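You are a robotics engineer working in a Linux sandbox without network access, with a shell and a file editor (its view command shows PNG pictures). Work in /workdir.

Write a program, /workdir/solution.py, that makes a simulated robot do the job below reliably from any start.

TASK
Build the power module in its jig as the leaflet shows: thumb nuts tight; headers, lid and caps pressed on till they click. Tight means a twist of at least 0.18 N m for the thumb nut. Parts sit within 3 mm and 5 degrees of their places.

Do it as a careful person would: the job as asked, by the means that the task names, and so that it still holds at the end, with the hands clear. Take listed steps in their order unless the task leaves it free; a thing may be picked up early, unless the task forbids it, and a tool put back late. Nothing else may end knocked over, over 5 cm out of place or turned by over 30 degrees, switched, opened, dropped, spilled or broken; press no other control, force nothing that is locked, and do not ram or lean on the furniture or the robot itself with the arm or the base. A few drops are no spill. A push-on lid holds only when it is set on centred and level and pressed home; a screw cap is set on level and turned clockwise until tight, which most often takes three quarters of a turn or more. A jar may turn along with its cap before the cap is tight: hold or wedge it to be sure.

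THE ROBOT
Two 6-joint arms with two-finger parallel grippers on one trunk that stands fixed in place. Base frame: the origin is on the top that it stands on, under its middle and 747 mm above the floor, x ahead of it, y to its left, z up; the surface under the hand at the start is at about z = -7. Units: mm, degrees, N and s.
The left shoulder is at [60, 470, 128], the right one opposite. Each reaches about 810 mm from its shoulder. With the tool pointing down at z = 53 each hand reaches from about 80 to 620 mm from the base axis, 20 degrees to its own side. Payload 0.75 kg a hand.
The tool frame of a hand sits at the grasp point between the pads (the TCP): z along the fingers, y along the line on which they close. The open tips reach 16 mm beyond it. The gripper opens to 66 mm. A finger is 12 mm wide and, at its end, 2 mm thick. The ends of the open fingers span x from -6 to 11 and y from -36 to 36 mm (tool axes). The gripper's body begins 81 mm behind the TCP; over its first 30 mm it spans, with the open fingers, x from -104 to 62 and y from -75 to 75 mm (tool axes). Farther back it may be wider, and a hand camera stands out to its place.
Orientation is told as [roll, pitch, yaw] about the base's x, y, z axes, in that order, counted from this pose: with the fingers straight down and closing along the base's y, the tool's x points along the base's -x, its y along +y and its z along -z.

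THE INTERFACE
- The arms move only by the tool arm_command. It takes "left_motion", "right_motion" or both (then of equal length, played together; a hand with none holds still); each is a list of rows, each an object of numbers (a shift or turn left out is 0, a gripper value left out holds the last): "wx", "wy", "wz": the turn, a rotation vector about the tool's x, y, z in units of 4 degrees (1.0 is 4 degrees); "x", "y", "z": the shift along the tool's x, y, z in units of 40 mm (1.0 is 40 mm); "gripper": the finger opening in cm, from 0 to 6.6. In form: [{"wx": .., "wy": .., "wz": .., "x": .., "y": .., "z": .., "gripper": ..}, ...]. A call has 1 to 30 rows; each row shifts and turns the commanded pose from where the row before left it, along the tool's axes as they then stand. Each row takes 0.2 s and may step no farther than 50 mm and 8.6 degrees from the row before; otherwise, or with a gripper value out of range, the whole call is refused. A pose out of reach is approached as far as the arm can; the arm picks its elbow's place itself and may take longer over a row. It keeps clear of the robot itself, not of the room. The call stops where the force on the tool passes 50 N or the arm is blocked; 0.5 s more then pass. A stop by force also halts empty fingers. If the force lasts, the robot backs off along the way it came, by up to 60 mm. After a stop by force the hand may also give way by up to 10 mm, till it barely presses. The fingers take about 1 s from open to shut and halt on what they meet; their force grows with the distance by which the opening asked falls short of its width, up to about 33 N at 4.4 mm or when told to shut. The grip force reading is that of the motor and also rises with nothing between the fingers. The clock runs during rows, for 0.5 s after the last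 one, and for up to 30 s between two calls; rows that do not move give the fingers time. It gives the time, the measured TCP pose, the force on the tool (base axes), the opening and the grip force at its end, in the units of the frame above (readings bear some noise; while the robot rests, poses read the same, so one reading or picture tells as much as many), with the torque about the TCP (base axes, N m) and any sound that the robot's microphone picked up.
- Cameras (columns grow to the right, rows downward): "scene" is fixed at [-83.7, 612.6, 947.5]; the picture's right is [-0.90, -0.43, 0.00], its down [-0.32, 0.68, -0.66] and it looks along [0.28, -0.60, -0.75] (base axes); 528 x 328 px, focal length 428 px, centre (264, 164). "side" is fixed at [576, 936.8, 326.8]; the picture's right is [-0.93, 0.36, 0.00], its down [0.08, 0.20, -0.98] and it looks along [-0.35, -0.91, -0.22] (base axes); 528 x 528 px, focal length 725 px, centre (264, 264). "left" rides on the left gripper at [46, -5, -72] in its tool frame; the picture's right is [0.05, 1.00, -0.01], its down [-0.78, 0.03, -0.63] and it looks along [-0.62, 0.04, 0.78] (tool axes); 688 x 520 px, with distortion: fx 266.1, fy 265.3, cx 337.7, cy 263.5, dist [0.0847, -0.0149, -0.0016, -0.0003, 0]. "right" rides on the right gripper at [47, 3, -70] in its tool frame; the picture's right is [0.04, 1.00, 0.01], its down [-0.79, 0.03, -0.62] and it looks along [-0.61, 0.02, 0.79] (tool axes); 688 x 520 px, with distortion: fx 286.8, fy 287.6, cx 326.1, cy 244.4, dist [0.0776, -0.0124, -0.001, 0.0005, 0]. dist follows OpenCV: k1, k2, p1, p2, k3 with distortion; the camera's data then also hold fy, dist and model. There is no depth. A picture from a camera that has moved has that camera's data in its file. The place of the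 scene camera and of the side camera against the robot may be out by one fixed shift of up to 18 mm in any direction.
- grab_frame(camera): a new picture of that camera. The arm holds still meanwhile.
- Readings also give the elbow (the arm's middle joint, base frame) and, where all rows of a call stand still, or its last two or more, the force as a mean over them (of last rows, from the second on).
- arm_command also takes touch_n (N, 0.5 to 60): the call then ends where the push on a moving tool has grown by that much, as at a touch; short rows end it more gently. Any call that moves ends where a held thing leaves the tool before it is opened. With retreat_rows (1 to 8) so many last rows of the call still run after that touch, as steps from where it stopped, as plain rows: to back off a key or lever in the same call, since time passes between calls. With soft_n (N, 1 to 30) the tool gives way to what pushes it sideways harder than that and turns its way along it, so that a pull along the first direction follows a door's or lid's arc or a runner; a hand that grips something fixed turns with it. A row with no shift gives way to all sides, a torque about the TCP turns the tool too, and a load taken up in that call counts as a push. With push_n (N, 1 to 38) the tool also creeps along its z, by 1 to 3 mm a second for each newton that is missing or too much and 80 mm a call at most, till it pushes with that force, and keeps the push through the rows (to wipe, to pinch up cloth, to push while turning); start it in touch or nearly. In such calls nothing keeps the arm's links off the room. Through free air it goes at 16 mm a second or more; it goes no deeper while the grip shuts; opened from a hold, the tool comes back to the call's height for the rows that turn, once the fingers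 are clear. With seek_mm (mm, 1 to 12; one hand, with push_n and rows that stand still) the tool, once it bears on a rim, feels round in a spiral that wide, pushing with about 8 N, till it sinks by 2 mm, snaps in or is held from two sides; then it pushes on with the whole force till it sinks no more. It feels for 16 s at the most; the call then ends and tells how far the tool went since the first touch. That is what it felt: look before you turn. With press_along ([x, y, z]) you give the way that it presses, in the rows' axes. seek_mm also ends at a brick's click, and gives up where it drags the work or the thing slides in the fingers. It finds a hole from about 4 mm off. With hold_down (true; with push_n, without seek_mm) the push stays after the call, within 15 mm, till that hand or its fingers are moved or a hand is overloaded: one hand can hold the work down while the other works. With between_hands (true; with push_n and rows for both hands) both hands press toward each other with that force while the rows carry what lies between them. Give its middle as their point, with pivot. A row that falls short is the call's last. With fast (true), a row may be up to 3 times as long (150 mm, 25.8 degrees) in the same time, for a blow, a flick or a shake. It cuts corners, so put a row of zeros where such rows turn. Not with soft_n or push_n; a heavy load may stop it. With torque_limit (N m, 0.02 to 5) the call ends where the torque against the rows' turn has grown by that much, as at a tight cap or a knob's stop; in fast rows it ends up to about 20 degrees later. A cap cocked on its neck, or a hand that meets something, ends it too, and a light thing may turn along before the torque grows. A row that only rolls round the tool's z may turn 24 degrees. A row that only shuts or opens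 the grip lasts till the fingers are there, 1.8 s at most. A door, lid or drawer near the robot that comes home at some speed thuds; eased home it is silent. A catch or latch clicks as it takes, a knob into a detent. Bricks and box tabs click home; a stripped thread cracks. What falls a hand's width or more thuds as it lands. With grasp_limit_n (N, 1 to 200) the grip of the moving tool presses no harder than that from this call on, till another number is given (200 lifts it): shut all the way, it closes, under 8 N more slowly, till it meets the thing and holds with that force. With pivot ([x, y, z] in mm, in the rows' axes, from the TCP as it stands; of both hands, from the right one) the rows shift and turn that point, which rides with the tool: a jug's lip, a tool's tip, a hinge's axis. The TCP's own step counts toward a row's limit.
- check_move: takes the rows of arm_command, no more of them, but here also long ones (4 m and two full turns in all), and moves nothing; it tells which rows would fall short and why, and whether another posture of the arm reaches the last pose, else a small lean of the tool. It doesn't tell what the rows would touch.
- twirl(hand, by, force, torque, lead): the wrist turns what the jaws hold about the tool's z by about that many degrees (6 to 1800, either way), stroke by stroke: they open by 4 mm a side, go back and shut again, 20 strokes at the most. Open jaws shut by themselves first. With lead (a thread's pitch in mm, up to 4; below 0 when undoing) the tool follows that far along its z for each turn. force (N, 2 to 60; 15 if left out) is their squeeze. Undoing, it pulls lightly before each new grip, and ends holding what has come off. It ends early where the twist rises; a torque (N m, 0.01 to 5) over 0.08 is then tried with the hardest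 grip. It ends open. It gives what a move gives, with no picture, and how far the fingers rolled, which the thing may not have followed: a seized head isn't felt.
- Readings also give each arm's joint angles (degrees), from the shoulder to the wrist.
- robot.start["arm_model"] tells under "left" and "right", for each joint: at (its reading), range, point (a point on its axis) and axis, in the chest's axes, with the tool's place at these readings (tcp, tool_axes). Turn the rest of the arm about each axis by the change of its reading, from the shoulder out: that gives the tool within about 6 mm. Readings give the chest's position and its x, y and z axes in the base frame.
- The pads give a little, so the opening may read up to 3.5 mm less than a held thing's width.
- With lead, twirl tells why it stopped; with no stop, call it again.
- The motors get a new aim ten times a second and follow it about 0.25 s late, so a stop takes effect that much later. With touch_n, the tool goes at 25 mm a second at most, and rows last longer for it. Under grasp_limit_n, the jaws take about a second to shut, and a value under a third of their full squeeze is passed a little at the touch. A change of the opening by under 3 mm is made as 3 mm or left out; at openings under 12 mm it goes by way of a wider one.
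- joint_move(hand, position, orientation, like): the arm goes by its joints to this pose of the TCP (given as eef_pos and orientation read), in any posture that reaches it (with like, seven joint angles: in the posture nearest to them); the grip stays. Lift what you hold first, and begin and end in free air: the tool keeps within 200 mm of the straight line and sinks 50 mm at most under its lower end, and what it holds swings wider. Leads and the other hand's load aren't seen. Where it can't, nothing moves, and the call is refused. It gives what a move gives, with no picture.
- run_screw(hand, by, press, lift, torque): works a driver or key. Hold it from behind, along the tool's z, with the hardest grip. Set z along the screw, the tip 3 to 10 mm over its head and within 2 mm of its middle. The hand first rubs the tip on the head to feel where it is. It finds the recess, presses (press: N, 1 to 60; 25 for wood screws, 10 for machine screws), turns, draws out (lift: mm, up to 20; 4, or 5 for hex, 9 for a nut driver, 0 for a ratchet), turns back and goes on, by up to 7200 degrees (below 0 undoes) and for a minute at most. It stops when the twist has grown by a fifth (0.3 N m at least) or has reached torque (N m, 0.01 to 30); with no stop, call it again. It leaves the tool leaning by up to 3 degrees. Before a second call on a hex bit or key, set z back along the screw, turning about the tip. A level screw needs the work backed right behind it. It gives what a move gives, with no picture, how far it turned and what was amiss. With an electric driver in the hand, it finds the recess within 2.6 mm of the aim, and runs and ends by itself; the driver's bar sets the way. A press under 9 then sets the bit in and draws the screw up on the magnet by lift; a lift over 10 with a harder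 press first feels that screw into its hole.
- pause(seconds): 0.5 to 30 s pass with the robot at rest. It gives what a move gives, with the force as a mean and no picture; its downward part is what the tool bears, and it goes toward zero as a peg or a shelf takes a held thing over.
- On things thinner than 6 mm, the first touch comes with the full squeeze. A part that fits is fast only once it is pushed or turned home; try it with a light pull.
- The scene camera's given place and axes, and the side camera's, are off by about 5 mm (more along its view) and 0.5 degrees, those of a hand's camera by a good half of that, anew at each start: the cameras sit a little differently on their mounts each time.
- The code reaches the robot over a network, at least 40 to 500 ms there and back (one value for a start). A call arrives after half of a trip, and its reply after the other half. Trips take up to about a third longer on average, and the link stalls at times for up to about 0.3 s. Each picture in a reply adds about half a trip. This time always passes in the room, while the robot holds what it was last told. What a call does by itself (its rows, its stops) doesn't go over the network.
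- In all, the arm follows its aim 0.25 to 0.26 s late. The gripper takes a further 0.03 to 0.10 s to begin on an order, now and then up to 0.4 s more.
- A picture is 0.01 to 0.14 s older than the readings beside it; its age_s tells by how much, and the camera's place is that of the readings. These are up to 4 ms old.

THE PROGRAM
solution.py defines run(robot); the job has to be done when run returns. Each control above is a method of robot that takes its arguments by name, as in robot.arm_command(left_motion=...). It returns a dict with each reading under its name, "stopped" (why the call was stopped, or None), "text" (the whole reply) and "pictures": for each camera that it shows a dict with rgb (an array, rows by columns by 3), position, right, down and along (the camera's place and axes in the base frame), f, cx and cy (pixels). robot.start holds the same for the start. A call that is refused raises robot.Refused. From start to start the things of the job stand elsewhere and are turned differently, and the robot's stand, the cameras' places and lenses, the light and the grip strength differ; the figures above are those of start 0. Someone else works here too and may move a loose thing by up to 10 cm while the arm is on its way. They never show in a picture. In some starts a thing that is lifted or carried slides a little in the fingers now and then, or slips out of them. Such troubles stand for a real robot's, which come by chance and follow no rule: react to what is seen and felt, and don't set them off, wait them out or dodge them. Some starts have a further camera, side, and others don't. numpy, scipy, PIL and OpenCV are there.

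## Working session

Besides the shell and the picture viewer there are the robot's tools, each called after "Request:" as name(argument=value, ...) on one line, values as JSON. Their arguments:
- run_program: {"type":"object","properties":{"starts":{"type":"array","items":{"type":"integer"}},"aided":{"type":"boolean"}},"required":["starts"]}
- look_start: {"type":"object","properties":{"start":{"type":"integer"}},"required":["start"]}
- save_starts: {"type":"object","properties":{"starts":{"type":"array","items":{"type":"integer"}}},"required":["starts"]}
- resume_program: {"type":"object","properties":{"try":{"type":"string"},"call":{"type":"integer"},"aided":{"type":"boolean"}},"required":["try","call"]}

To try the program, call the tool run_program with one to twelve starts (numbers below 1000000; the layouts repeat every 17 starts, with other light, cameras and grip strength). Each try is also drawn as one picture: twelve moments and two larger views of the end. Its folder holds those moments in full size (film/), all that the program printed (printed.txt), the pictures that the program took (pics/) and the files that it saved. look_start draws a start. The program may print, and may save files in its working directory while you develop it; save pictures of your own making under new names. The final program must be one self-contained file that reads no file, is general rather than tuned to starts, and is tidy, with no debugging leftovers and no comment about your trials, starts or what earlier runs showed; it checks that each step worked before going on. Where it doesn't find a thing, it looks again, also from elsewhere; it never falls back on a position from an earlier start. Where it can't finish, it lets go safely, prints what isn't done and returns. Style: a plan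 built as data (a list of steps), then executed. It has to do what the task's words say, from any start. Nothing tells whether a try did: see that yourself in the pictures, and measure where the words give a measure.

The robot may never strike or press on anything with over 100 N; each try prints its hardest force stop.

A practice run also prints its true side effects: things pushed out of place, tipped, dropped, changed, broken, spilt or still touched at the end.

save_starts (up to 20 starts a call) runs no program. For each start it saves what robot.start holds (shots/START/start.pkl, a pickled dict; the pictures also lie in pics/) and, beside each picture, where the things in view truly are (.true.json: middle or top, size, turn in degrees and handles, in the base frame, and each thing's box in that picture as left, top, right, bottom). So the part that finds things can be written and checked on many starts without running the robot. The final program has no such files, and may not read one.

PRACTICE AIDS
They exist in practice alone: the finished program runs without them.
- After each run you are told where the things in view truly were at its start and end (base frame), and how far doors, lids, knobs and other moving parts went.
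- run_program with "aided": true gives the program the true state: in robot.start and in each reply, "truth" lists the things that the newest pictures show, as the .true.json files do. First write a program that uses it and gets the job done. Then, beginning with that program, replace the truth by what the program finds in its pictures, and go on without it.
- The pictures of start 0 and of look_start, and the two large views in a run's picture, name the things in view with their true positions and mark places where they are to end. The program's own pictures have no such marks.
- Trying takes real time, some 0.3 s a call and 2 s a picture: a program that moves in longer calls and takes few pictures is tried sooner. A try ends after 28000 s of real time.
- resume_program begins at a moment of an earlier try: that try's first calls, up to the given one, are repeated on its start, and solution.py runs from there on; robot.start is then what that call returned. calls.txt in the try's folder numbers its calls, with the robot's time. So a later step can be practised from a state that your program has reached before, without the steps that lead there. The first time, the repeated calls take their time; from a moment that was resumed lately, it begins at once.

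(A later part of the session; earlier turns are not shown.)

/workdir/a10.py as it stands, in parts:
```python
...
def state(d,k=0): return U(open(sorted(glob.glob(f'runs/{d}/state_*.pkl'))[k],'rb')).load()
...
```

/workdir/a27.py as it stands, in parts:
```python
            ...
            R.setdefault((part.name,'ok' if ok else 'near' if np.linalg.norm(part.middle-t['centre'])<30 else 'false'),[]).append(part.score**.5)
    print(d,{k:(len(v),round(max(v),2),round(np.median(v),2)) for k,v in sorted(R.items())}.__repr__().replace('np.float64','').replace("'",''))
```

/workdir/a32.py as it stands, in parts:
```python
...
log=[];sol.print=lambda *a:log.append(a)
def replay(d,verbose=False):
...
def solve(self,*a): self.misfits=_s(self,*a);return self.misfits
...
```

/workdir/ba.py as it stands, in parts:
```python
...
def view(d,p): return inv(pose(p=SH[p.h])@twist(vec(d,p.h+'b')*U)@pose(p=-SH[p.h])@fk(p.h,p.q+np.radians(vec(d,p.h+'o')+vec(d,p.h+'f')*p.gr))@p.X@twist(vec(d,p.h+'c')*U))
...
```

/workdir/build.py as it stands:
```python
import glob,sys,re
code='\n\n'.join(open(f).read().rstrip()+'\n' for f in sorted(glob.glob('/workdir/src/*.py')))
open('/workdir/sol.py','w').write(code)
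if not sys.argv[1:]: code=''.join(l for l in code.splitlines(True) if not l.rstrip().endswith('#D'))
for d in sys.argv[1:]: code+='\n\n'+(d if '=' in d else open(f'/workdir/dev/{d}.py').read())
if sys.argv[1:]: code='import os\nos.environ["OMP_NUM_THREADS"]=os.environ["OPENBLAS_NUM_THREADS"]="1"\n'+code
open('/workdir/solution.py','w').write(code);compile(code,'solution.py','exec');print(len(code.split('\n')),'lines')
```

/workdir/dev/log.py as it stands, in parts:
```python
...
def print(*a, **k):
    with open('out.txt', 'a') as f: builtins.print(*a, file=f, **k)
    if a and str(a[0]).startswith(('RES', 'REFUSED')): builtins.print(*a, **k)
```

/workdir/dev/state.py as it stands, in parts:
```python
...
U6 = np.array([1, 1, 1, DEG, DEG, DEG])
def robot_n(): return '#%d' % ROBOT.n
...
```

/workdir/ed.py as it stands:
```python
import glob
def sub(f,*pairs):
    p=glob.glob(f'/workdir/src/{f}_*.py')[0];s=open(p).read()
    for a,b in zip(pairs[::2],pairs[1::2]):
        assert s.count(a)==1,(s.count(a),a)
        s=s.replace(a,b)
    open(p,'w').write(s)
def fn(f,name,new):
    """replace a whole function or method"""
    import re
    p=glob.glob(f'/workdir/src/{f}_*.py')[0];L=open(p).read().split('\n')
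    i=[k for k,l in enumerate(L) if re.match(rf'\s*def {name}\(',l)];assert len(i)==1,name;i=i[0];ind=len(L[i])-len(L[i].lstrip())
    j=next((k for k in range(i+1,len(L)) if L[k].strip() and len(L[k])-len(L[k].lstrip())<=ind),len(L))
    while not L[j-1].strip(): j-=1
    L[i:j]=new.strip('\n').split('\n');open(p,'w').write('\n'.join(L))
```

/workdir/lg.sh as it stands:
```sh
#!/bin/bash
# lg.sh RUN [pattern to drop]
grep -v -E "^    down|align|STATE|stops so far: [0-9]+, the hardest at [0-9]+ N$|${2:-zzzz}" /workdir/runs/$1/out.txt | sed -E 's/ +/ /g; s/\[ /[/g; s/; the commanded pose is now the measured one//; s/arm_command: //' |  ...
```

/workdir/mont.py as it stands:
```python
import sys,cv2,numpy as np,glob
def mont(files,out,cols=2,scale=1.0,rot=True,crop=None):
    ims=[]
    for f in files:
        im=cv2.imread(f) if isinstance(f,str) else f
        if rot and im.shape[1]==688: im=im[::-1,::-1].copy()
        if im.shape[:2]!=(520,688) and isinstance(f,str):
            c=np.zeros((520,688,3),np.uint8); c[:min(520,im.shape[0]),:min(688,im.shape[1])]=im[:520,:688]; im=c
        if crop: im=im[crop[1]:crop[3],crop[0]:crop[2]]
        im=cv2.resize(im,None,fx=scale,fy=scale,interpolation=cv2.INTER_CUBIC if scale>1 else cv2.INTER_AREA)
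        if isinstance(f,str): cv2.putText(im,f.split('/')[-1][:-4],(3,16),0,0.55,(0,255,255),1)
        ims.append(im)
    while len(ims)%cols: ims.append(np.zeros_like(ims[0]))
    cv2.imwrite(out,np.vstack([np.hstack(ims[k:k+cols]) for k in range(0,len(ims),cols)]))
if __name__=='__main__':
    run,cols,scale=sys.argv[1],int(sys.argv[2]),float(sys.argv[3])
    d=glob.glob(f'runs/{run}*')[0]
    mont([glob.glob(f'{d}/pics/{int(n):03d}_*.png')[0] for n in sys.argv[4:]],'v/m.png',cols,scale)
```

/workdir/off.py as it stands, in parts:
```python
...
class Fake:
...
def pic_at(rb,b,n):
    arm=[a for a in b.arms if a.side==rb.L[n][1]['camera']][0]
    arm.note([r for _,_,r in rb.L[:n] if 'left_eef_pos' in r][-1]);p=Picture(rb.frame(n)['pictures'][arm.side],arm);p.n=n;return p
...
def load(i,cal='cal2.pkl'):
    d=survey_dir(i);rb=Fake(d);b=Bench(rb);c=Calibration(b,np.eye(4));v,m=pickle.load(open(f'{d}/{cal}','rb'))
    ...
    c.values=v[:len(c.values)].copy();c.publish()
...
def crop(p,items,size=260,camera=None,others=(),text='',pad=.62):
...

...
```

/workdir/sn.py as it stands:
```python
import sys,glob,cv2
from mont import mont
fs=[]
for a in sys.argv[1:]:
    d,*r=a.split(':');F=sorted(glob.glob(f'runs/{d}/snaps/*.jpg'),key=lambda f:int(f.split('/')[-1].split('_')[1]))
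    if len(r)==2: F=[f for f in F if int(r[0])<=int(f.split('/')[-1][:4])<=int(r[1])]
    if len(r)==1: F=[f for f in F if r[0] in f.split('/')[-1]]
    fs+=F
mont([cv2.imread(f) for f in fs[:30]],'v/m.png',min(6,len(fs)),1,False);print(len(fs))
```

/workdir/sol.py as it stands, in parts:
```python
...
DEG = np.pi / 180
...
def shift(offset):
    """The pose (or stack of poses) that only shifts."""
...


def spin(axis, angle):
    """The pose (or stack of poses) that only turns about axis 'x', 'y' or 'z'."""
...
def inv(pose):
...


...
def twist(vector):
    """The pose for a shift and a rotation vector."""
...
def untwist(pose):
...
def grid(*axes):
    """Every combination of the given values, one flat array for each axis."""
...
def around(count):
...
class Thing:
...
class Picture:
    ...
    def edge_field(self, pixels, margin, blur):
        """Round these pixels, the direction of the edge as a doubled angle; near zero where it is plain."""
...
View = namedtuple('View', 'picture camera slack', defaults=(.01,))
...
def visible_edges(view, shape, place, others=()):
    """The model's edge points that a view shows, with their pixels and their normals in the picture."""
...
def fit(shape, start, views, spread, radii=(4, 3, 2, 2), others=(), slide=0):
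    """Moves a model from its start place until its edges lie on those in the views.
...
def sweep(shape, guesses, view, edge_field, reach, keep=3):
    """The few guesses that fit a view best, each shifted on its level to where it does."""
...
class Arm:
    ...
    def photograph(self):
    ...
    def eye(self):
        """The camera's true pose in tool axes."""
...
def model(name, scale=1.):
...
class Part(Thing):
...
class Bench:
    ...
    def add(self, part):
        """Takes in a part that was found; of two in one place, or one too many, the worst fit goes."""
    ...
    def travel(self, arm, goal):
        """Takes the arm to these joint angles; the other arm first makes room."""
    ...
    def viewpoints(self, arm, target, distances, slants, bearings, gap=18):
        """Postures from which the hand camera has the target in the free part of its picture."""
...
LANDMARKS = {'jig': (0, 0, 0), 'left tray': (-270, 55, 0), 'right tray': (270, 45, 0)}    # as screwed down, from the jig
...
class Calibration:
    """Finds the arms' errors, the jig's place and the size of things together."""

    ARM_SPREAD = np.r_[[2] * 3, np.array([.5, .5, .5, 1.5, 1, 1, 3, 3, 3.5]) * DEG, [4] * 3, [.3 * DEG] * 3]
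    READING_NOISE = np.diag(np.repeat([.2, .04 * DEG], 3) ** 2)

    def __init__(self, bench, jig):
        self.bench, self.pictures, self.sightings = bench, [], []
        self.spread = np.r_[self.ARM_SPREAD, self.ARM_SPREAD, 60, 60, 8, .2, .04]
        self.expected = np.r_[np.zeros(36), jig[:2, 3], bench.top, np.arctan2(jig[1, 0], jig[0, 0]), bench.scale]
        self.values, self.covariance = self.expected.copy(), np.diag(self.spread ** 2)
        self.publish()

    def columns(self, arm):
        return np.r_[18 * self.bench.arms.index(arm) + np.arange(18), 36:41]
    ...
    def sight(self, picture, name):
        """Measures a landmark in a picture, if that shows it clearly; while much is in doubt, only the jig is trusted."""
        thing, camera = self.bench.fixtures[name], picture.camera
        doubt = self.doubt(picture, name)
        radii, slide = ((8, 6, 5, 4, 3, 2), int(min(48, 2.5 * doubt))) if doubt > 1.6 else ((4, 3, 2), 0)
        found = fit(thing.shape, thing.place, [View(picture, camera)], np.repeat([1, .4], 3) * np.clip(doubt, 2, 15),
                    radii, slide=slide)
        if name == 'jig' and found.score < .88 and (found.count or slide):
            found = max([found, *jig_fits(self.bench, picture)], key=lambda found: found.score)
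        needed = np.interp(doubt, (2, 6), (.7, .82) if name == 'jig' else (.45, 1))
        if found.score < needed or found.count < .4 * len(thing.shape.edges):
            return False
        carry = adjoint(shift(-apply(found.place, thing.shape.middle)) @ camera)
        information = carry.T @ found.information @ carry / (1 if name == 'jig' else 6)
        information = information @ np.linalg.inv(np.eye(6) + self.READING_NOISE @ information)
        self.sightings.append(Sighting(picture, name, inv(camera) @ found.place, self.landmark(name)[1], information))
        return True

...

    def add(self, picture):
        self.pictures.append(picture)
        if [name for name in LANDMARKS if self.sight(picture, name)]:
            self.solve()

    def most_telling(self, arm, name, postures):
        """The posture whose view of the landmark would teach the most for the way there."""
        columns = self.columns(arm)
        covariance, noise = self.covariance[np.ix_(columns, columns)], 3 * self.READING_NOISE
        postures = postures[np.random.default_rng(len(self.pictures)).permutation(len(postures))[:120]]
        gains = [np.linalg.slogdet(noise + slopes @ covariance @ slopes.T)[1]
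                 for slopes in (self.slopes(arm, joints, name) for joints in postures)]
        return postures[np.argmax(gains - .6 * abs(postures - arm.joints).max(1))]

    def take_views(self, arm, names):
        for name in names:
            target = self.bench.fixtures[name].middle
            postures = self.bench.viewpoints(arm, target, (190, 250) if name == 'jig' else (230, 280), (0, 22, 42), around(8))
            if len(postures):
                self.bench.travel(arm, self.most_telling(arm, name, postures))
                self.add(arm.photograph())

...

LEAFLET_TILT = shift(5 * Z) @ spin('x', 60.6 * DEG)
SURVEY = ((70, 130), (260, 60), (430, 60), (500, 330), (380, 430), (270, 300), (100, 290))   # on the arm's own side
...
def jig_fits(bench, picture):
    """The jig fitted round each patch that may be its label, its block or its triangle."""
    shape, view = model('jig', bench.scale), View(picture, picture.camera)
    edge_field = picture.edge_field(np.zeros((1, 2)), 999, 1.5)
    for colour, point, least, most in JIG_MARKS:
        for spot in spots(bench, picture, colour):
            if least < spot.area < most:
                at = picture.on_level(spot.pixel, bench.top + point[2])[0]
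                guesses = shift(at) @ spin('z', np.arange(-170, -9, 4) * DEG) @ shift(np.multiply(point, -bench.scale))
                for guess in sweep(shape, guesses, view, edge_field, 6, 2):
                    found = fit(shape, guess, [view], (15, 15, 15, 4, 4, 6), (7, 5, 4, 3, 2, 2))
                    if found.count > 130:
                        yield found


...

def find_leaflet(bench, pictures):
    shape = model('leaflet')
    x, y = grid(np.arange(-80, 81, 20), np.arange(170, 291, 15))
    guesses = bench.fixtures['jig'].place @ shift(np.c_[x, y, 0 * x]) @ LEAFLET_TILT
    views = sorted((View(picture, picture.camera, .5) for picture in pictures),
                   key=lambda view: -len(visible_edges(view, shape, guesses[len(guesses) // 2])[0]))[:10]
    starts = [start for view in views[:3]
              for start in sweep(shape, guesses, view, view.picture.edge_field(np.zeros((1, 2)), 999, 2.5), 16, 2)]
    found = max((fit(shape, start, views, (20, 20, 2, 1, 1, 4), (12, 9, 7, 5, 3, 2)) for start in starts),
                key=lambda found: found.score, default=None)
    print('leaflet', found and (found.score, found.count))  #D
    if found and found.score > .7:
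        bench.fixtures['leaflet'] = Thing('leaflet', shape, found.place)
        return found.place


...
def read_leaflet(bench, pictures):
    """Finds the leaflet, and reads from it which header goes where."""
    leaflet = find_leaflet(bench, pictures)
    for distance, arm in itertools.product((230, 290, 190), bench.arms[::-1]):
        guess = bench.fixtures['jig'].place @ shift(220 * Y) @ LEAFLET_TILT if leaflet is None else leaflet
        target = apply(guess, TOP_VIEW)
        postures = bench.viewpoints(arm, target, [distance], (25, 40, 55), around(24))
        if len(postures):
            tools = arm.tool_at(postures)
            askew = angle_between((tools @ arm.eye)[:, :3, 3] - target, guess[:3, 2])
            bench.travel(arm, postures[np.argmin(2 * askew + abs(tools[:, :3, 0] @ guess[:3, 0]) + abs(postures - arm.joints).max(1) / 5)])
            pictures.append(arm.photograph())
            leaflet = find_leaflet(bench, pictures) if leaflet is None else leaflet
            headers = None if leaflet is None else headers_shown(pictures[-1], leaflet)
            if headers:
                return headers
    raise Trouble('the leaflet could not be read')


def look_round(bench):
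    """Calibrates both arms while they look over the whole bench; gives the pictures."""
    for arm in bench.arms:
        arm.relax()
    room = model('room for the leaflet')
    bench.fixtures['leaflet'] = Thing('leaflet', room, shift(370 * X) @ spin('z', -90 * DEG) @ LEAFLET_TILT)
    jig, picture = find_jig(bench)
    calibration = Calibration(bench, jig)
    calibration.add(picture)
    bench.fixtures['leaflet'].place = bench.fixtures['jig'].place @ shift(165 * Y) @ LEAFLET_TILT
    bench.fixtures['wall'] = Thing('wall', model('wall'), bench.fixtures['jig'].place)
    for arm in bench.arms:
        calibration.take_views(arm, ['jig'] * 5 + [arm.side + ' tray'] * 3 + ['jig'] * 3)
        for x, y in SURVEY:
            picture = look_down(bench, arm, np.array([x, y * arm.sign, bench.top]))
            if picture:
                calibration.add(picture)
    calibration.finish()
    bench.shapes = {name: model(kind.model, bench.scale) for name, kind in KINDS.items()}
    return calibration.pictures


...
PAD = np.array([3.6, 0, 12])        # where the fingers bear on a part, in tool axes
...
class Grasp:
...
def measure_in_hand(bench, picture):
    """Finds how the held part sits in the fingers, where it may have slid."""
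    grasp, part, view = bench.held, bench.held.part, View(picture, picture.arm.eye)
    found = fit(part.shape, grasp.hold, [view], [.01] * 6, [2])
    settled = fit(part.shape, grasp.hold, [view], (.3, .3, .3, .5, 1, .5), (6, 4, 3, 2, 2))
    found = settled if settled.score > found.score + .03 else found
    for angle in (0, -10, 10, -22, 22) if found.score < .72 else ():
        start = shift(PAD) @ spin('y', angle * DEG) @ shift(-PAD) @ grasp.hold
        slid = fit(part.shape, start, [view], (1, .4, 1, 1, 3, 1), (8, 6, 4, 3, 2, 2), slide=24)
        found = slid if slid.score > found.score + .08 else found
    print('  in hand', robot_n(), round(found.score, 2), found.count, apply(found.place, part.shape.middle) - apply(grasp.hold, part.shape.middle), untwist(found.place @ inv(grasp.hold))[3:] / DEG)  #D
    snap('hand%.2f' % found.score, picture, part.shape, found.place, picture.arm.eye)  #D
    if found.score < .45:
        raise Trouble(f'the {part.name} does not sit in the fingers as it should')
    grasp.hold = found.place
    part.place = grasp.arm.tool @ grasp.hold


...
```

```bash
cd /workdir && ./lg.sh 022_start22 | awk '/== 6 set/,/== 9/' | cut -c1-150 | head -90
```

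```text
== 6 set in the substrate (-34.5, 6.5, 4)
 inspect substrate #533 0.88 2 [0.02 -0.75 0.74 0.07 0.23 0.11]
 grasp right 4.2 True leans [0, 0] [212.43 -151.42 16.44] [266.1 18.88 25.57]
 last look #535 0.84 [0.08 0.28 -0.67 0.13 -0.15 -0.11]
 gripped #542 10.5 of 11.6 32.5 [0.23 0.05 1.91 -0.4 0.09 0.2 ]
 in hand #545 0.47 49 [-0. 0. 0.] [-0. -0. 0.]
 at #548 [-0.7 0.86 16.86 0.16 0.1 -0.25] [1.7, 5.8, 8.5] 2.8
 in hand #551 0.5 51 [-0.08 0.28 -0.01] [-0.41 -0.24 -0.08]
 at #554 [0.62 -1.05 16.84 -0.28 -0.1 -0.17] [-1.6, -1.8, 7.0] 3.0
 in hand #557 0.55 51 [-0.04 -0.02 0.13] [0.08 -0.22 -0.28]
 at #564 [0.46 0.45 16.41 -0.2 -0.12 -0.18] [1.0, 3.4, 8.6] 2.9
 in hand #567 0.52 51 [-0. 0. 0.] [-0. 0. -0.]
 at #574 [-0.21 -0.25 16.65 -0.09 0.27 0.03] [1.1, 5.6, 8.2] 2.9
 in hand #577 0.51 51 [0. 0. 0.] [0. -0. -0.]
 at #580 [-0.48 0.5 16.52 0. 0.07 0.12] [2.8, 8.7, 11.2] 3.1
 in hand #583 0.52 51 [0.07 0.16 -0. ] [-0.62 -0. 0.12]
 at #590 [0.46 -0.01 16.57 -0.09 -0.05 -0.29] [2.9, 5.5, 9.5] 2.1
 at #591 [0.27 0.12 16.55 0.11 0.25 -0.28] [2.3, 7.4, 14.0] 7.1
 at #593 [0.13 2.24 16.44 0.51 0.44 -0.07] [3.4, 7.6, 9.2] wiggled
 at #594 [2.48 4.44 16.27 0.81 0.13 -0.37] [1.3, 1.8, 8.0] wiggled
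 in hand #597 0.61 48 [-1.4 -0.48 -0.11] [0.72 -4.11 0.16]
 at #602 [-0.42 0.7 16.18 0.21 0.01 -0.09] [1.7, 7.5, 9.6] 2.9
 at #604 [1.34 3.98 16.09 0.7 -0.1 -0.19] [3.6, 10.9, 9.7] wiggled
 at #605 [1.82 4.45 15.9 0.8 -0.2 -0.19] [-2.4, -4.6, 4.2] wiggled
set in the substrate: the substrate does not go into its seat
RES #607 set in the substrate the substrate does not go into its seat
 in hand #611 0.51 54 [0.17 0.41 0.23] [-0.48 -0.11 0.04]
 set down #614 [-0.24 1.17 -1.18 0.3 -0.05 0.22]
 inspect substrate #622 0.51 2 [-0.32 1.05 -0.2 0.69 0.26 1.48]
 spot warm [212.7 -157.51 7.49] substrate 0.86
set in the substrate: the substrate is not where it was
RES #622 set in the substrate the substrate is not where it was
 inspect substrate #627 0.87 2 [-0.14 0.05 0.09 -0.06 -0.07 -0. ]
 grasp right 4.2 True leans [0, 0] [212.12 -153.19 15.6 ] [266.1 18.88 25.57]
 last look #629 0.88 [0.12 -0.03 0.05 0.2 0.06 0.14]
 gripped #634 10.5 of 11.6 33.4 [-0.05 0.41 0.71 -0.1 -0.1 -0. ]
 in hand #637 0.71 50 [-0.22 -0. -0.19] [0.23 -0.18 0.23]
 at #646 [0.04 -0.42 12.9 -0.15 0.13 0.32] [0.9, 2.1, 4.1] -0.6
 at #647 [-0.06 -0.27 7.9 -0.15 0.13 0.33] [-0.2, 3.0, 2.3] -0.6
 at #648 [-0.41 -0.19 3.59 -0.05 0.13 0.34] [0.5, 2.4, 4.2] 0.1
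 at #649 [-0.07 -0.39 0.49 -0.05 0.23 0.35] [-0.9, 0.0, 5.9] 2.0
 seat substrate #657 0.89 68 [-0.24 0.05 0.55 -0.04 0.03 0.07]
== 7 set in the substrate (0.0, 6.5, 4)
 inspect substrate #661 0.84 2 [0.39 -0.24 -0.47 0.05 -0.28 0. ]
 grasp right 4.2 True leans [0, 0] [446.08 -243.91 21.48] [274.7 -14.01 25.57]
 last look #663 0.83 [-0.11 -0.26 -0.03 -0.17 -0. -0.09]
 gripped #668 10.5 of 11.6 32.9 [0.02 0.2 0.7 0.1 0.1 -0. ]
 in hand #671 0.8 51 [-0.19 0.1 -0.35] [0.12 0.02 0.08]
 at #678 [0.27 0.29 13.13 -0.08 0.12 0.13] [1.1, 2.1, 2.2] -0.4
 at #679 [-0.12 0.52 7.73 -0.09 0.13 0.14] [0.3, 0.6, 3.5] -0.8
 at #680 [0.3 -0.21 3.53 -0.09 0.23 0.15] [0.1, 2.0, 2.3] 0.0
 at #681 [-0.17 0.29 0.62 0.01 0.23 0.16] [0.7, 4.3, 7.2] 2.1
 seat substrate #689 0.71 68 [0.47 0.8 0.44 0.64 -0.07 -0.14]
== 8 set in the substrate (34.5, 6.5, 4)
 inspect substrate #693 0.89 2 [0.72 0.31 -0.24 0.02 0.11 -0.12]
 grasp right 4.2 True leans [7, 8] [455.68 -386.59 15.7 ] [283.3 -46.89 25.57]
 last look #695 0.82 [-0.24 -0.33 -0.12 -0.12 -0.19 -0.07]
 gripped #700 10.5 of 11.6 32.8 [0.49 -0.48 0.75 -0.13 -0.3 -0.2 ]
 in hand #703 0.69 54 [-0.24 0.05 -0.02] [0.04 -0.88 0.38]
 at #708 [0.18 -0.04 13.74 -0.11 0.04 0.18] [0.4, 2.1, 2.7] -0.7
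 at #709 [0.24 -0.04 8.74 -0.12 0.04 0.19] [0.0, 1.9, 2.6] -0.7
 at #710 [-0.1 0.06 4.03 -0.12 0.05 0.1 ] [0.6, 1.6, 2.4] -0.4
 at #711 [0.26 0.08 1.14 -0.12 0.05 0.21] [1.4, 4.0, 6.6] 1.7
 at #712 [-0.17 0.48 0.72 0.05 0.19 0.2 ] [2.4, 5.5, 11.2] 3.9
 seat substrate #720 0.78 68 [0.02 0.23 0.72 -0.28 -0.21 0.25]
== 9 set in the blue header (-34.5, -20.4, 12.4)
```

```bash
cd /workdir && python3 sn.py 022_start22:533:640
```

```text
17
```

View /workdir/v/m.png

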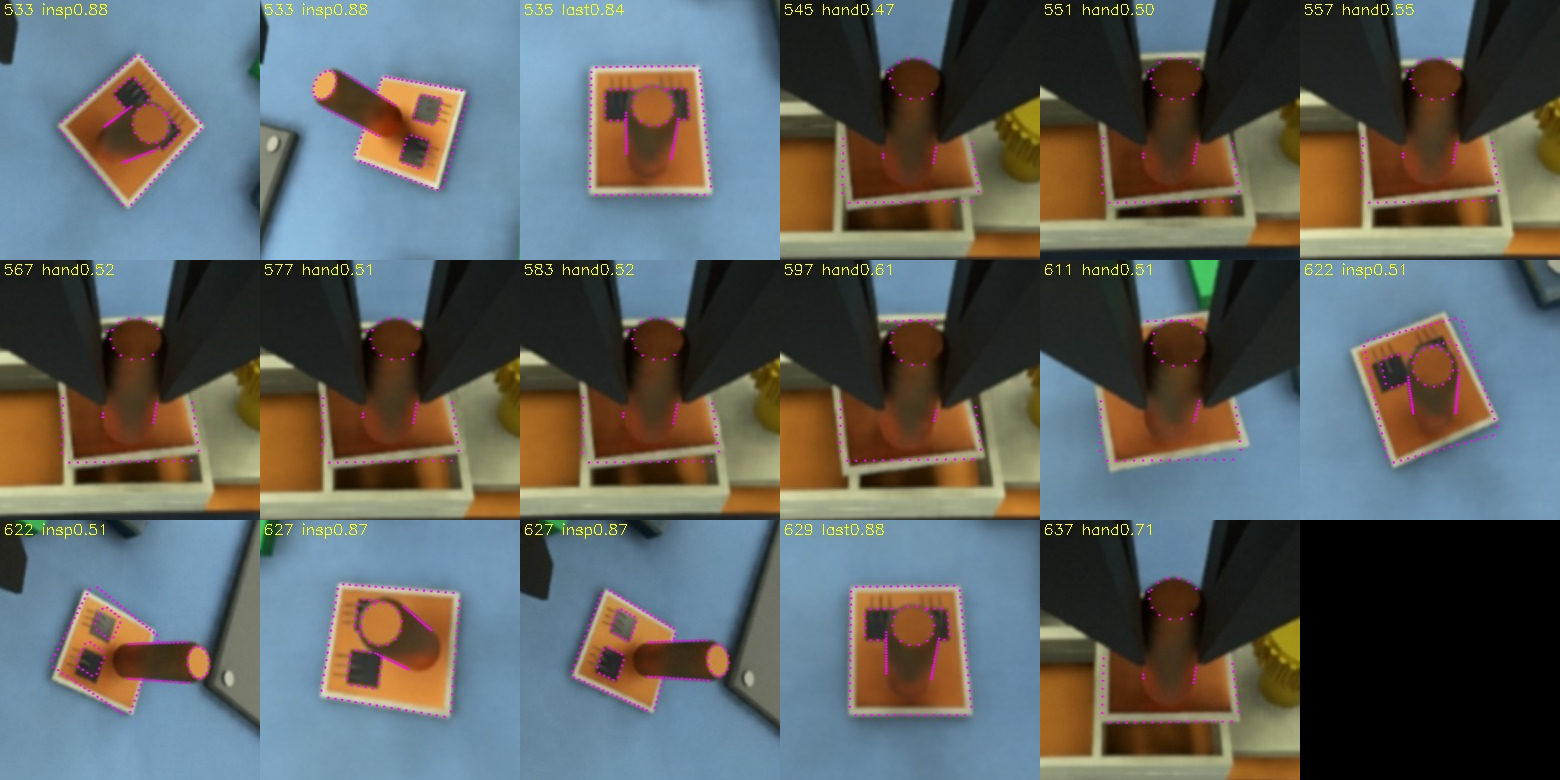

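```bash
cd /workdir && cat > /tmp/e1.py <<'EOF'
from ed import *
sub(85, '''    for angle in (0, -10, 10, -22, 22) if found.score < .72 else ():
        start = shift(PAD) @ spin('y', angle * DEG) @ shift(-PAD) @ grasp.hold
''', '''    turns = [angle * Y for angle in (0, -10, 10, -22, 22)]
    turns += [angle * grasp.hold[:3, 2] for angle in (-4, 4, -8, 8, -13, 13) if part.name == 'substrate']
    for turn in turns if found.score < .72 else ():
        start = twist(np.r_[PAD, turn * DEG]) @ shift(-PAD) @ grasp.hold
''')
EOF
PYTHONPATH=. python3 /tmp/e1.py && python3 build.py log state main "DEV.update(tries=4)" && cat > a40.py <<'EOF'
"""redo weak in-hand fits"""
from a10 import *
def fits(d):
    f=open(f'runs/{d}/fits.pkl','rb');L=[]
    while 1:
        try: L.append(pickle.load(f))
        except Exception: return L
ims=[];sol.robot_n=lambda:''
def snap(tag,p,shape,place,camera=None,**k): ims.append(crop(p,[(shape,place)],220,camera,text=f'{d[9:]} {p.n} {tag}',pad=.8))
sol.snap=snap
if __name__=='__main__':
  for d in [d[5:] for a in sys.argv[1:] for d in sorted(glob.glob(f'runs/{a}'))]:
    if not glob.glob(f'runs/{d}/state_*'): continue
    b=state(d)[0];rb=Fake('runs/'+d)
    for tag,n,side,place,cam,name in fits(d):
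        if tag.startswith('hand') and float(tag[4:])<.66 and name=='substrate':
            p=pic_at(rb,b,n);b.held=Grasp(Part(name,b.shapes[name],np.eye(4)),p.arm,place,0,0,0,1,0);print(d,n,tag,end='')
            try: measure_in_hand(b,p)
            except Trouble: pass
  mont(ims[:28],'v/m.png',7,1,False)
EOF
python3 a40.py '022_*' '019_*'
```

```text
2089 lines
022_start22 545 hand0.47  in hand  0.75 50 [0.03 1.   0.26] [ 0.04  0.05 -6.43]
022_start22 551 hand0.50  in hand  0.82 50 [0.02 0.82 0.04] [ 0.22  0.16 -5.85]
022_start22 557 hand0.55  in hand  0.82 49 [ 0.27  0.77 -0.29] [-0.02 -0.42 -5.64]
022_start22 567 hand0.52  in hand  0.82 49 [ 0.14  0.8  -0.24] [ 0.13 -0.01 -5.71]
022_start22 577 hand0.51  in hand  0.84 49 [ 0.17  0.78 -0.22] [ 0.05 -0.39 -5.83]
022_start22 583 hand0.52  in hand  0.73 51 [ 0.22  0.71 -0.51] [ 0.45 -1.05 -6.31]
022_start22 597 hand0.61  in hand  0.77 49 [-1.16  0.5   1.81] [ 1.29  0.13 -5.8 ]
022_start22 611 hand0.51  in hand  0.61 46 [-0.42  1.23  1.31] [ 0.23  0.71 -8.65]
019_start7 460 hand0.48  in hand  0.92 53 [-0.3  -0.34 -0.04] [-0.24 -1.62  4.33]
```

View /workdir/v/m.png

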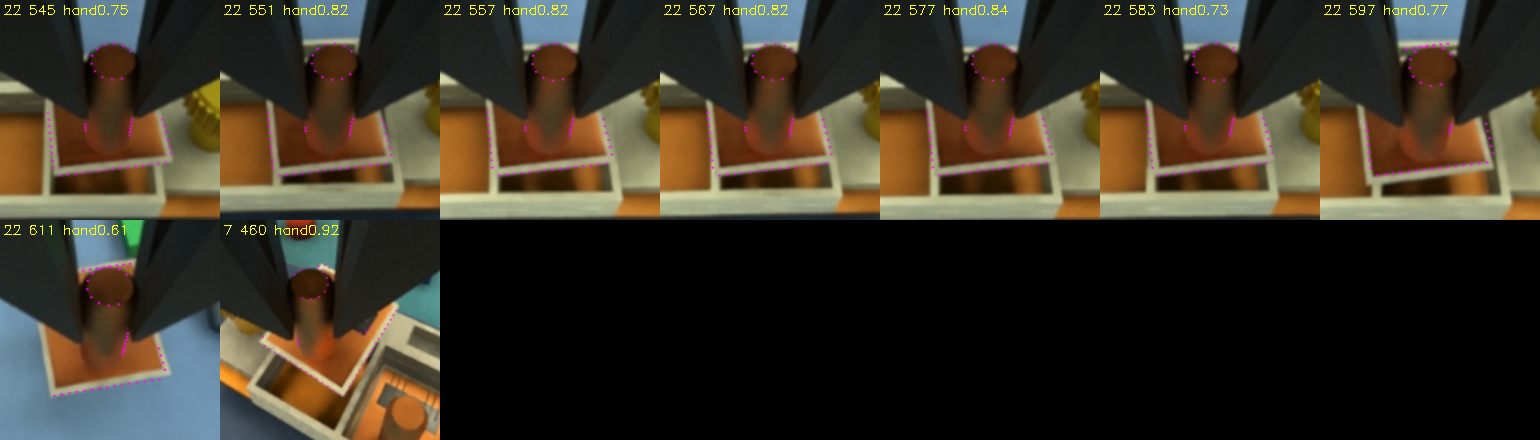

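```bash
cd /workdir && cat > a41.py <<'EOF'
from a10 import *
for d in [d[5:] for a in ('018*','019*','022*') for d in sorted(glob.glob(f'runs/{a}'))]:
    if not glob.glob(f'runs/{d}/state_*'): continue
    b=state(d)[0];print(d,untwist(inv(b.fixtures['jig'].place)@b.fixtures['leaflet'].place@inv(LEAFLET_TILT))/U6,[l.strip()[:90] for l in open(f'runs/{d}/out.txt') if l.startswith(('leaflet','caps'))])
EOF
python3 a41.py | sed -E 's/np.float64//; s/ +/ /g; s/(0\.[0-9]{2})[0-9]+/\1/g' | cut -c1-200; grep -E "^leaflet|^caps|^cal|RES" runs/022_start32/out.txt | cut -c1-140 | head -20
```

```text
018_start0 [-42.06 221.58 1.18 -0.54 0.01 2.27] ['leaflet ((0.87), 992)', 'caps 61 84 0.32 [ 0.33 -0.09 -0.34 0.05 0.36 0.04 -0.41 0.13 0.42]']
018_start1 [ -5.39 242.33 -0.15 -0.65 -0.01 -0.69] ['leaflet ((0.99), 734)', 'caps 60 84 0.26 [ 0.3 -0.07 -0.3 0.02 0.3 0.05 -0.35 0.09 0.36]']
018_start2 [ -8.35 216.45 0.51 -0.51 0.03 -0.75] ['leaflet ((0.97), 888)', 'caps 61 83 0.43 [ 0.33 -0.01 -0.31 -0.07 0.46 0.18 -0.41 0.05 0.41]']
018_start3 [ 52.53 238.57 0.51 -0.62 0.05 -0.97] ['leaflet ((0.97), 797)', 'caps 60 85 0.31 [ 0.28 -0.04 -0.28 -0.01 0.33 0.09 -0.35 0.06 0.34]']
018_start4 [-20.12 189.78 -0.22 -0.81 -0.02 -2.2 ] ['leaflet ((0.94), 875)', 'caps 60 84 0.32 [ 0.31 -0.04 -0.31 -0.02 0.35 0.11 -0.36 0.07 0.36]']
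018_start6 [ 19.78 224.54 -0.41 -0.05 -0. 1.72] ['leaflet ((0.96), 904)', 'caps 59 84 0.34 [ 0.34 -0.08 -0.34 0.04 0.35 0.05 -0.4 0.12 0.41]']
019_start10 [-14.59 242.43 0.3 -0.52 0.05 -0.66] ['leaflet ((0.98), 693)', 'caps 60 84 0.31 [ 0.31 -0.03 -0.3 -0.04 0.35 0.13 -0.35 0.04 0.34]']
019_start11 [ 23.64 223.17 0.19 -0.64 0.08 -1.62] ['leaflet ((0.91), 994)', 'caps 61 85 0.35 [ 0.33 -0.06 -0.33 -0.4 0.11 0.4 0. 0.37 0.09]']
019_start12 [ 35.72 206.92 0.18 -0.46 0.12 -0.37] ['leaflet ((0.97), 1018)', 'caps 60 85 0.42 [ 0.36 -0.07 -0.35 0.01 0.41 0.1 -0.44 0.1 0.44]']
019_start13 [ 12.26 234.66 -0.16 -0.77 -0.05 2.98] ['leaflet ((0.95), 790)', 'caps 59 85 0.34 [ 0.31 -0.02 -0.31 -0.04 0.38 0.13 -0.37 0.07 0.37]']
019_start14 [-55.6 234.83 0.02 0.18 0.04 2.81] ['leaflet ((0.92), 868)', 'caps 59 86 0.28 [ 0.32 -0.09 -0.33 0.07 0.3 0.01 -0.37 0.11 0.38]']
019_start15 [ 15.63 197.97 0.37 -0.54 -0. -6.73] ['leaflet ((0.96), 953)', 'caps 61 85 0.34 [ 0.32 -0.08 -0.33 0.05 0.33 0.04 -0.4 0.12 0.4 ]']
019_start16 [ 6.15 221.51 -0.38 -0.04 -0.18 0.48] ['leaflet ((0.94), 842)', 'caps 60 86 0.34 [ 0.32 -0.06 -0.32 0.02 0.36 0.07 -0.38 0.11 0.39]']
019_start17 [-42.94 221.18 -0.33 -0.39 -0.13 2.15] ['leaflet ((0.97), 818)', 'caps 57 86 0.20 [ 0.3 -0.09 -0.31 0.06 0.25 0.01 -0.33 0.13 0.34]']
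019_start18 [ -5.25 242.69 -0.02 -0.57 0.04 -0.68] ['leaflet ((0.98), 769)', 'caps 60 84 0.27 [ 0.31 -0.07 -0.31 0.04 0.3 0.04 -0.32 0.09 0.32]']
019_start7 [-33.74 213.45 -0.68 0.16 -0.07 -0.94] ['leaflet ((0.88), 1261)', 'caps 59 84 0.19 [ 0.27 -0.07 -0.28 0.04 0.24 0.02 -0.31 0.08 0.32]']
019_start9 [-46.95 216.63 -0. -0.43 -0.04 0.96] ['leaflet ((0.97), 1003)', 'caps 59 85 0.24 [ 0.28 -0.06 -0.29 0.01 0.27 0.06 -0.32 0.07 0.33]']
022_start19 [ -9.57 216.01 0.52 -0.51 -0.05 -0.8 ] ['leaflet ((0.95), 826)', 'caps 59 86 0.38 [ 0.35 -0.03 -0.34 -0.04 0.42 0.14 -0.36 0.05 0.36]']
022_start20 [ 51.59 239.16 -0.29 0.01 -0.08 -1.12] ['leaflet ((0.93), 1184)', 'caps 60 87 0.32 [ 0.31 -0.06 -0.31 -0. 0.31 0.08 -0.36 0.07 0.36]']
022_start21 [-19.31 189.45 0.49 -0.6 0.04 -2.17] ['leaflet ((0.96), 911)', 'caps 61 83 0.27 [ 0.3 -0.07 -0.3 0.05 0.3 0.03 -0.34 0.11 0.35]']
022_start22 [ -4.4 231.69 -0.02 -0.42 0.18 -3.4 ] ['leaflet ((0.95), 1068)', 'caps 60 85 0.26 [ 0.31 -0.08 -0.31 -0.36 0.13 0.37 0.05 0.31 0.03]']
022_start25 [-54.57 208.21 -2.73 -0.73 -0.07 2.38] ['leaflet ((0.90), 978)', 'caps 54 92 0.30 [ 0.31 -0.04 -0.31 -0.02 0.34 0.1 -0.35 0.06 0.35]']
022_start26 [-47.94 216.72 -0.21 0.1 -0.11 0.96] ['leaflet ((0.89), 1250)', 'caps 59 89 0.28 [ 0.29 -0.05 -0.28 -0.02 0.31 0.1 -0.33 0.05 0.33]']
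022_start27 [-14.33 242.44 -0.58 -0.73 0.07 -0.56] ['leaflet ((0.98), 959)', 'caps 60 83 0.31 [ 0.3 -0.06 -0.3 0. 0.32 0.08 -0.36 0.08 0.36]']
022_start30 [ 12.63 234.32 0.05 -0.67 0.09 3.01] ['leaflet ((0.95), 870)', 'caps 60 84 0.28 [ 0.31 -0.07 -0.31 0.03 0.33 0.05 -0.36 0.1 0.36]']
022_start33 [ 6.44 220.99 -0.14 -0.66 -0.01 0.64] ['leaflet ((0.93), 1033)', 'caps 60 84 0.25 [ 0.31 -0.09 -0.32 0.08 0.3 0. -0.37 0.14 0.38]']
022_start34 [-42.87 220.81 -0.04 -0.29 -0.02 2.23] ['leaflet ((0.95), 953)', 'caps 58 86 0.31 [ 0.32 -0.09 -0.33 0.06 0.31 0.02 -0.38 0.13 0.4 ]']
022_start35 [ -5.23 241.91 0.42 -0.4 -0.06 -0.7 ] ['leaflet ((0.96), 958)', 'caps 60 84 0.30 [ 0.28 -0.03 -0.28 -0.03 0.34 0.11 -0.34 0.07 0.34]']
cal [254.74 -41.74  -0.69  -1.42   0.99] [] 50
leaflet (np.float64(0.6891385928091399), 881)
leaflet (np.float64(0.49794876143069283), 758)
leaflet (np.float64(0.5180536379279748), 776)
leaflet (np.float64(0.5208709654281415), 845)
leaflet (np.float64(0.4807687133086819), 1033)
leaflet (np.float64(0.48388477974488325), 1015)
leaflet (np.float64(0.48388477974488325), 1015)
RES #102 get ready the leaflet could not be read
cal [254.69 -41.93  -0.79  -1.42   0.99] [('lr', 37), ('lj', 57)] 62
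leaflet (np.float64(0.4630218381666374), 822)
leaflet (np.float64(0.42869253222479026), 892)
leaflet (np.float64(0.4481097946890106), 885)
leaflet (np.float64(0.40550875076999787), 978)
leaflet (np.float64(0.39825984183144414), 1047)
leaflet (np.float64(0.4041874269790291), 1033)
leaflet (np.float64(0.4041874269790291), 1033)
RES #200 get ready the leaflet could not be read
cal [254.74 -41.72  -0.65  -1.42   0.99] [('lj', 57)] 52
leaflet (np.float64(0.4586312374276497), 836)
```

```bash
cd /workdir && cat > /tmp/e1.py <<'EOF'
from ed import *
fn(78, 'find_leaflet', '''def find_leaflet(bench, pictures, needed):
    """The leaflet's place behind the jig, if its outline fits the pictures as well as needed."""
    shape = model('leaflet')
    x, y, turn = grid(np.arange(-100, 101, 25), np.arange(160, 296, 15), np.arange(-12, 13, 3) * DEG)
    guesses = bench.fixtures['jig'].place @ shift(np.c_[x, y, 0 * x]) @ spin('z', turn) @ LEAFLET_TILT
    views = sorted((View(picture, picture.camera, .5) for picture in pictures),
                   key=lambda view: -len(visible_edges(view, shape, likely_leaflet(bench))[0]))[:10]
    starts = [start for view in views[:4]
              for start in sweep(shape, guesses, view, view.picture.edge_field(np.zeros((1, 2)), 999, 2.5), 16)]
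    for _ in range(2):
        fits = sorted((fit(shape, start, views, (20, 20, 2, 1, 1, 4), (12, 9, 7, 5, 3, 2)) for start in starts),
                      key=lambda found: -found.score)
        starts = [found.place for found in fits[:3]]
        print('leaflet', [round(found.score, 2) for found in fits])  #D
    if fits and fits[0].score > needed:
        bench.fixtures['leaflet'] = Thing('leaflet', shape, fits[0].place)
        return fits[0].place
''')
sub(78, '60.6 * DEG', '60.2 * DEG', '''def find_leaflet(''', '''def likely_leaflet(bench):
    return bench.fixtures['jig'].place @ shift(220 * Y) @ LEAFLET_TILT


def find_leaflet(''',
'''    leaflet = find_leaflet(bench, pictures)
    for distance, arm in itertools.product((230, 290, 190), bench.arms[::-1]):
        guess = bench.fixtures['jig'].place @ shift(220 * Y) @ LEAFLET_TILT if leaflet is None else leaflet
''', '''    leaflet = find_leaflet(bench, pictures, .8)
    for looks, (distance, arm) in enumerate(itertools.product((230, 290, 190), bench.arms[::-1])):
        guess = likely_leaflet(bench) if leaflet is None else leaflet
''', '''find_leaflet(bench, pictures) if leaflet''', '''find_leaflet(bench, pictures, .75 - .05 * looks) if leaflet''')
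EOF
PYTHONPATH=. python3 /tmp/e1.py && python3 build.py log state main "DEV.update(tries=4)" && cat > a42.py <<'EOF'
from a32 import *
for d in [d[5:] for a in sys.argv[1:] for d in sorted(glob.glob(f'runs/{a}'))]:
    b,c=replay(d);log.clear();t0=time.process_time();P=find_leaflet(b,c.pictures,.8)
    print(d,'%.0fs'%(time.process_time()-t0),None if P is None else (untwist(inv(b.fixtures['jig'].place)@P@inv(LEAFLET_TILT))/U6).round(1),*[np.array(l[1]) for l in log])
EOF
(python3 a42.py '022_*' > /tmp/o1 2>&1 & python3 a42.py '019_*' > /tmp/o2 2>&1; wait; cat /tmp/o1 /tmp/o2 | sed -E 's/ +/ /g')
```

```text
2096 lines
022_start19 4s [ -9.4 216.1 0.5 -0.1 -0. -0.8] [0.96 0.96 0.96 0.96 0.96 0.96 0.96 0.96 0.95 0.92 0.76 0.68] [0.96 0.96 0.96]
022_start20 4s [ 51.5 239.1 -0.3 0.4 -0.1 -1.1] [0.94 0.94 0.94 0.94 0.94 0.94 0.94 0.79 0.78 0.69 0.62 0.56] [0.93 0.93 0.93]
022_start21 4s [-19.3 189.4 0.4 -0.2 0. -2.2] [0.98 0.98 0.98 0.98 0.97 0.97 0.96 0.95 0.9 0.81 0.72 0.57] [0.96 0.96 0.96]
022_start22 4s [ -4.9 232.2 -0.2 -0.3 -0. -3.8] [0.97 0.97 0.97 0.97 0.97 0.93 0.93 0.88 0.77 0.74 0.74 0.71] [0.97 0.97 0.97]
022_start25 4s [-45.9 204.7 0.8 -0. 0.2 2.6] [0.95 0.91 0.9 0.9 0.9 0.9 0.9 0.89 0.88 0.69 0.55 0.48] [0.96 0.9 0.89]
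022_start26 4s [-47.2 217.3 -0.6 0.6 -0.1 1. ] [0.89 0.89 0.89 0.89 0.89 0.89 0.89 0.89 0.89 0.89 0.84 0.77] [0.89 0.89 0.89]
022_start27 4s [-14.5 242.4 -0.6 -0.3 0. -0.6] [0.98 0.98 0.98 0.98 0.85 0.74 0.73 0.7 0.66 0.65 0.63 0.62] [0.98 0.98 0.98]
022_start30 4s [ 12.7 234.4 -0. -0.3 0.1 3. ] [0.96 0.96 0.96 0.96 0.96 0.96 0.96 0.96 0.96 0.96 0.95 0.91] [0.96 0.96 0.96]
022_start32 4s [ 15.3 198.4 0. -0.2 -0. -6.8] [0.97 0.97 0.97 0.97 0.94 0.94 0.93 0.91 0.91 0.81 0.77 0.57] [0.97 0.97 0.97]
022_start33 4s [ 6.5 221. -0.1 -0.3 -0. 0.6] [0.94 0.93 0.93 0.93 0.89 0.29 0.28 0.27 0.26 0.24 0.23 0.22] [0.94 0.94 0.93]
022_start34 4s [-42.9 220.8 -0. 0.1 -0. 2.2] [0.95 0.95 0.95 0.95 0.95 0.94 0.94 0.94 0.94 0.93 0.92 0.9 ] [0.95 0.95 0.95]
022_start35 4s [ -5.2 241.9 0.5 -0. -0.1 -0.7] [0.96 0.96 0.96 0.96 0.96 0.96 0.96 0.96 0.96 0.94 0.93 0.82] [0.96 0.96 0.96]
019_start10 4s [-14.6 242.4 0.3 -0.1 0. -0.7] [0.99 0.99 0.99 0.99 0.99 0.99 0.99 0.99 0.97 0.77 0.76 0.3 ] [0.99 0.99 0.99]
019_start11 4s [ 23.4 222.4 0.8 -0.2 0. -1.6] [0.93 0.93 0.93 0.92 0.9 0.88 0.87 0.82 0.81 0.28 0.27 0.26] [0.94 0.94 0.94]
019_start12 4s [ 35.6 206.9 0.1 -0.1 0.1 -0.5] [0.97 0.97 0.97 0.97 0.97 0.97 0.97 0.95 0.94 0.88 0.78 0.15] [0.97 0.97 0.97]
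019_start13 4s [ 12.4 234.8 -0.2 -0.4 -0. 3. ] [0.98 0.98 0.98 0.98 0.97 0.95 0.92 0.88 0.74 0.44 0.43 0.43] [0.98 0.97 0.97]
019_start14 4s [-55. 235.2 -0.3 0.5 0.2 2.9] [0.97 0.96 0.96 0.96 0.96 0.96 0.96 0.96 0.96 0.93 0.83 0.79] [0.96 0.96 0.96]
019_start15 4s [ 15.4 198. 0.4 -0.1 -0. -6.8] [0.97 0.97 0.97 0.97 0.97 0.97 0.97 0.97 0.97 0.92 0.91 0.91] [0.97 0.97 0.97]
019_start16 4s [ 6.6 221.6 -0.5 0.5 -0.1 0.5] [0.93 0.92 0.91 0.91 0.87 0.81 0.29 0.29 0.25 0.25 0.21 0.21] [0.93 0.93 0.92]
019_start17 4s [-42.5 221.2 0.2 0.1 -0.1 2.2] [0.98 0.98 0.98 0.96 0.96 0.96 0.96 0.87 0.56 0.54 0.51 0.42] [0.98 0.98 0.98]
019_start18 4s [ -5.2 242.7 -0. -0.2 0. -0.7] [0.98 0.98 0.98 0.98 0.98 0.97 0.97 0.96 0.96 0.95 0.9 0.75] [0.98 0.98 0.98]
019_start7 4s [-33.6 213.5 -0.3 0.5 -0. -0.9] [0.9 0.89 0.89 0.89 0.89 0.89 0.89 0.88 0.8 0.78 0.78 0.73] [0.89 0.89 0.89]
019_start8 3s [-49.2 197.8 8.4 -2.1 1.2 3.5] [0.95 0.95 0.95 0.95 0.95 0.95 0.95 0.95 0.95 0.74 0.73 0.73] [0.94 0.94 0.94]
019_start9 4s [-46.9 216.7 -0.1 -0. -0. 1. ] [0.98 0.98 0.98 0.98 0.98 0.98 0.98 0.98 0.98 0.98 0.9 0.8 ] [0.98 0.98 0.98]
```

```bash
cd /workdir && cat > /tmp/e1.py <<'EOF'
from ed import *
fn(70, 'add', '''    def add(self, picture):
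        """Takes in a picture; gives the landmarks that it shows."""
        self.pictures.append(picture)
        shown = [name for name in LANDMARKS if self.sight(picture, name)]
        self.solve()
        return shown
''')
fn(70, 'take_views', '''    def view(self, arm, name):
        """Sights a landmark from a telling side; an arm's first views are from above, where it is easiest to make out."""
        for _ in range(3):
            slants = (0, 22, 42) if sum(sighting.picture.arm is arm for sighting in self.sightings) > 1 else (0, 18)
            postures = self.bench.viewpoints(arm, self.bench.fixtures[name].middle,
                                             (190, 250) if name == 'jig' else (230, 280), slants, around(8))
            if len(postures):
                self.bench.travel(arm, self.most_telling(arm, name, postures))
                if name in self.add(arm.photograph()):
                    return
                print('not sighted', robot_n(), name)  #D
''')
sub(70, 'np.random.default_rng(len(self.pictures)).permutation(len(postures))[:120]', 'self.LOTS.permutation(len(postures))[:120]',
'''    READING_NOISE = np.diag(np.repeat([.2, .04 * DEG], 3) ** 2)
''', '''    READING_NOISE = np.diag(np.repeat([.2, .04 * DEG], 3) ** 2)
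    LOTS = np.random.default_rng(0)
''', '((8, 6, 5, 4, 3, 2), int', '((12, 9, 7, 5, 4, 3, 2), int')
sub(78, '''        calibration.take_views(arm, ['jig'] * 5 + [arm.side + ' tray'] * 3 + ['jig'] * 3)
''', '''        for name in ['jig'] * 5 + [arm.side + ' tray'] * 3 + ['jig'] * 4:
            calibration.view(arm, name)
''', '(15, 15, 15, 4, 4, 6), (7, 5, 4, 3, 2, 2))', '(15, 15, 15, 4, 4, 6), (12, 9, 7, 5, 4, 3, 2, 2))')
EOF
PYTHONPATH=. python3 /tmp/e1.py && python3 build.py log state main "DEV.update(tries=4)" && (python3 a32.py '022_*' > /tmp/o1 2>&1 & python3 a32.py '019_*' > /tmp/o2 2>&1; wait; cat /tmp/o1 /tmp/o2 | sed -E 's/ +/ /g')
```

```text
2104 lines
022_start19 8s 53 med 4.0 bad 0 -> med 3.6 bad 1 moved 0.16 0.25 0.9985
022_start20 7s 54 med 7.1 bad 4 -> med 7.2 bad 6 moved 0.19 0.11 0.9756
022_start21 7s 43 med 2.5 bad 1 -> med 2.8 bad 4 moved 0.06 0.08 0.9408
022_start22 8s 42 med 4.3 bad 1 -> med 3.8 bad 2 moved 0.11 0.11 0.9844
022_start25 9s 41 med 4.3 bad 2 -> med 5.3 bad 3 moved 0.12 0.15 0.9819
022_start26 7s 43 med 3.7 bad 1 -> med 3.7 bad 2 moved 0.12 0.04 0.9539
022_start27 8s 46 med 5.8 bad 1 -> med 5.9 bad 1 moved 0.18 0.07 0.9277
022_start30 18s 49 med 6.8 bad 4 -> med 6.8 bad 6 moved 0.11 0.13 0.9978
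022_start32 7s 50 med 4.0 bad 0 -> med 4.7 bad 0 moved 0.07 0.07 0.9883
022_start33 7s 48 med 4.9 bad 1 -> med 4.4 bad 1 moved 0.06 0.05 0.9307
022_start34 6s 49 med 3.7 bad 1 -> med 4.2 bad 2 moved 0.09 0.06 0.9530
022_start35 8s 57 med 6.9 bad 4 -> med 6.5 bad 6 moved 0.05 0.2 0.9989
019_start10 7s 46 med 3.7 bad 3 -> med 4.3 bad 3 moved 0.14 0.05 0.9286
019_start11 6s 43 med 3.6 bad 1 -> med 4.6 bad 3 moved 0.13 0.14 0.9503
019_start12 8s 46 med 3.9 bad 1 -> med 4.6 bad 1 moved 0.06 0.13 0.9883
019_start13 12s 49 med 5.7 bad 1 -> med 5.8 bad 1 moved 0.13 0.16 0.9971
019_start14 7s 57 med 4.1 bad 3 -> med 5.1 bad 4 moved 0.09 0.12 0.9939
019_start15 6s 37 med 2.9 bad 0 -> med 2.6 bad 0 moved 0.11 0.08 0.9875
019_start16 9s 50 med 4.8 bad 1 -> med 4.9 bad 1 moved 0.08 0.11 0.9307
019_start17 7s 46 med 3.3 bad 0 -> med 3.1 bad 0 moved 0.08 0.17 0.9521
019_start18 6s 52 med 3.1 bad 1 -> med 2.8 bad 1 moved 0.03 0.07 0.9968
019_start7 6s 41 med 2.8 bad 0 -> med 3.7 bad 1 moved 0.1 0.08 0.9422
019_start8 13s 43 med 3.2 bad 2 -> med 3.6 bad 5 moved 0.79 2.04 0.9803
019_start9 7s 47 med 2.7 bad 2 -> med 3.1 bad 2 moved 0.08 0.05 0.9522
```

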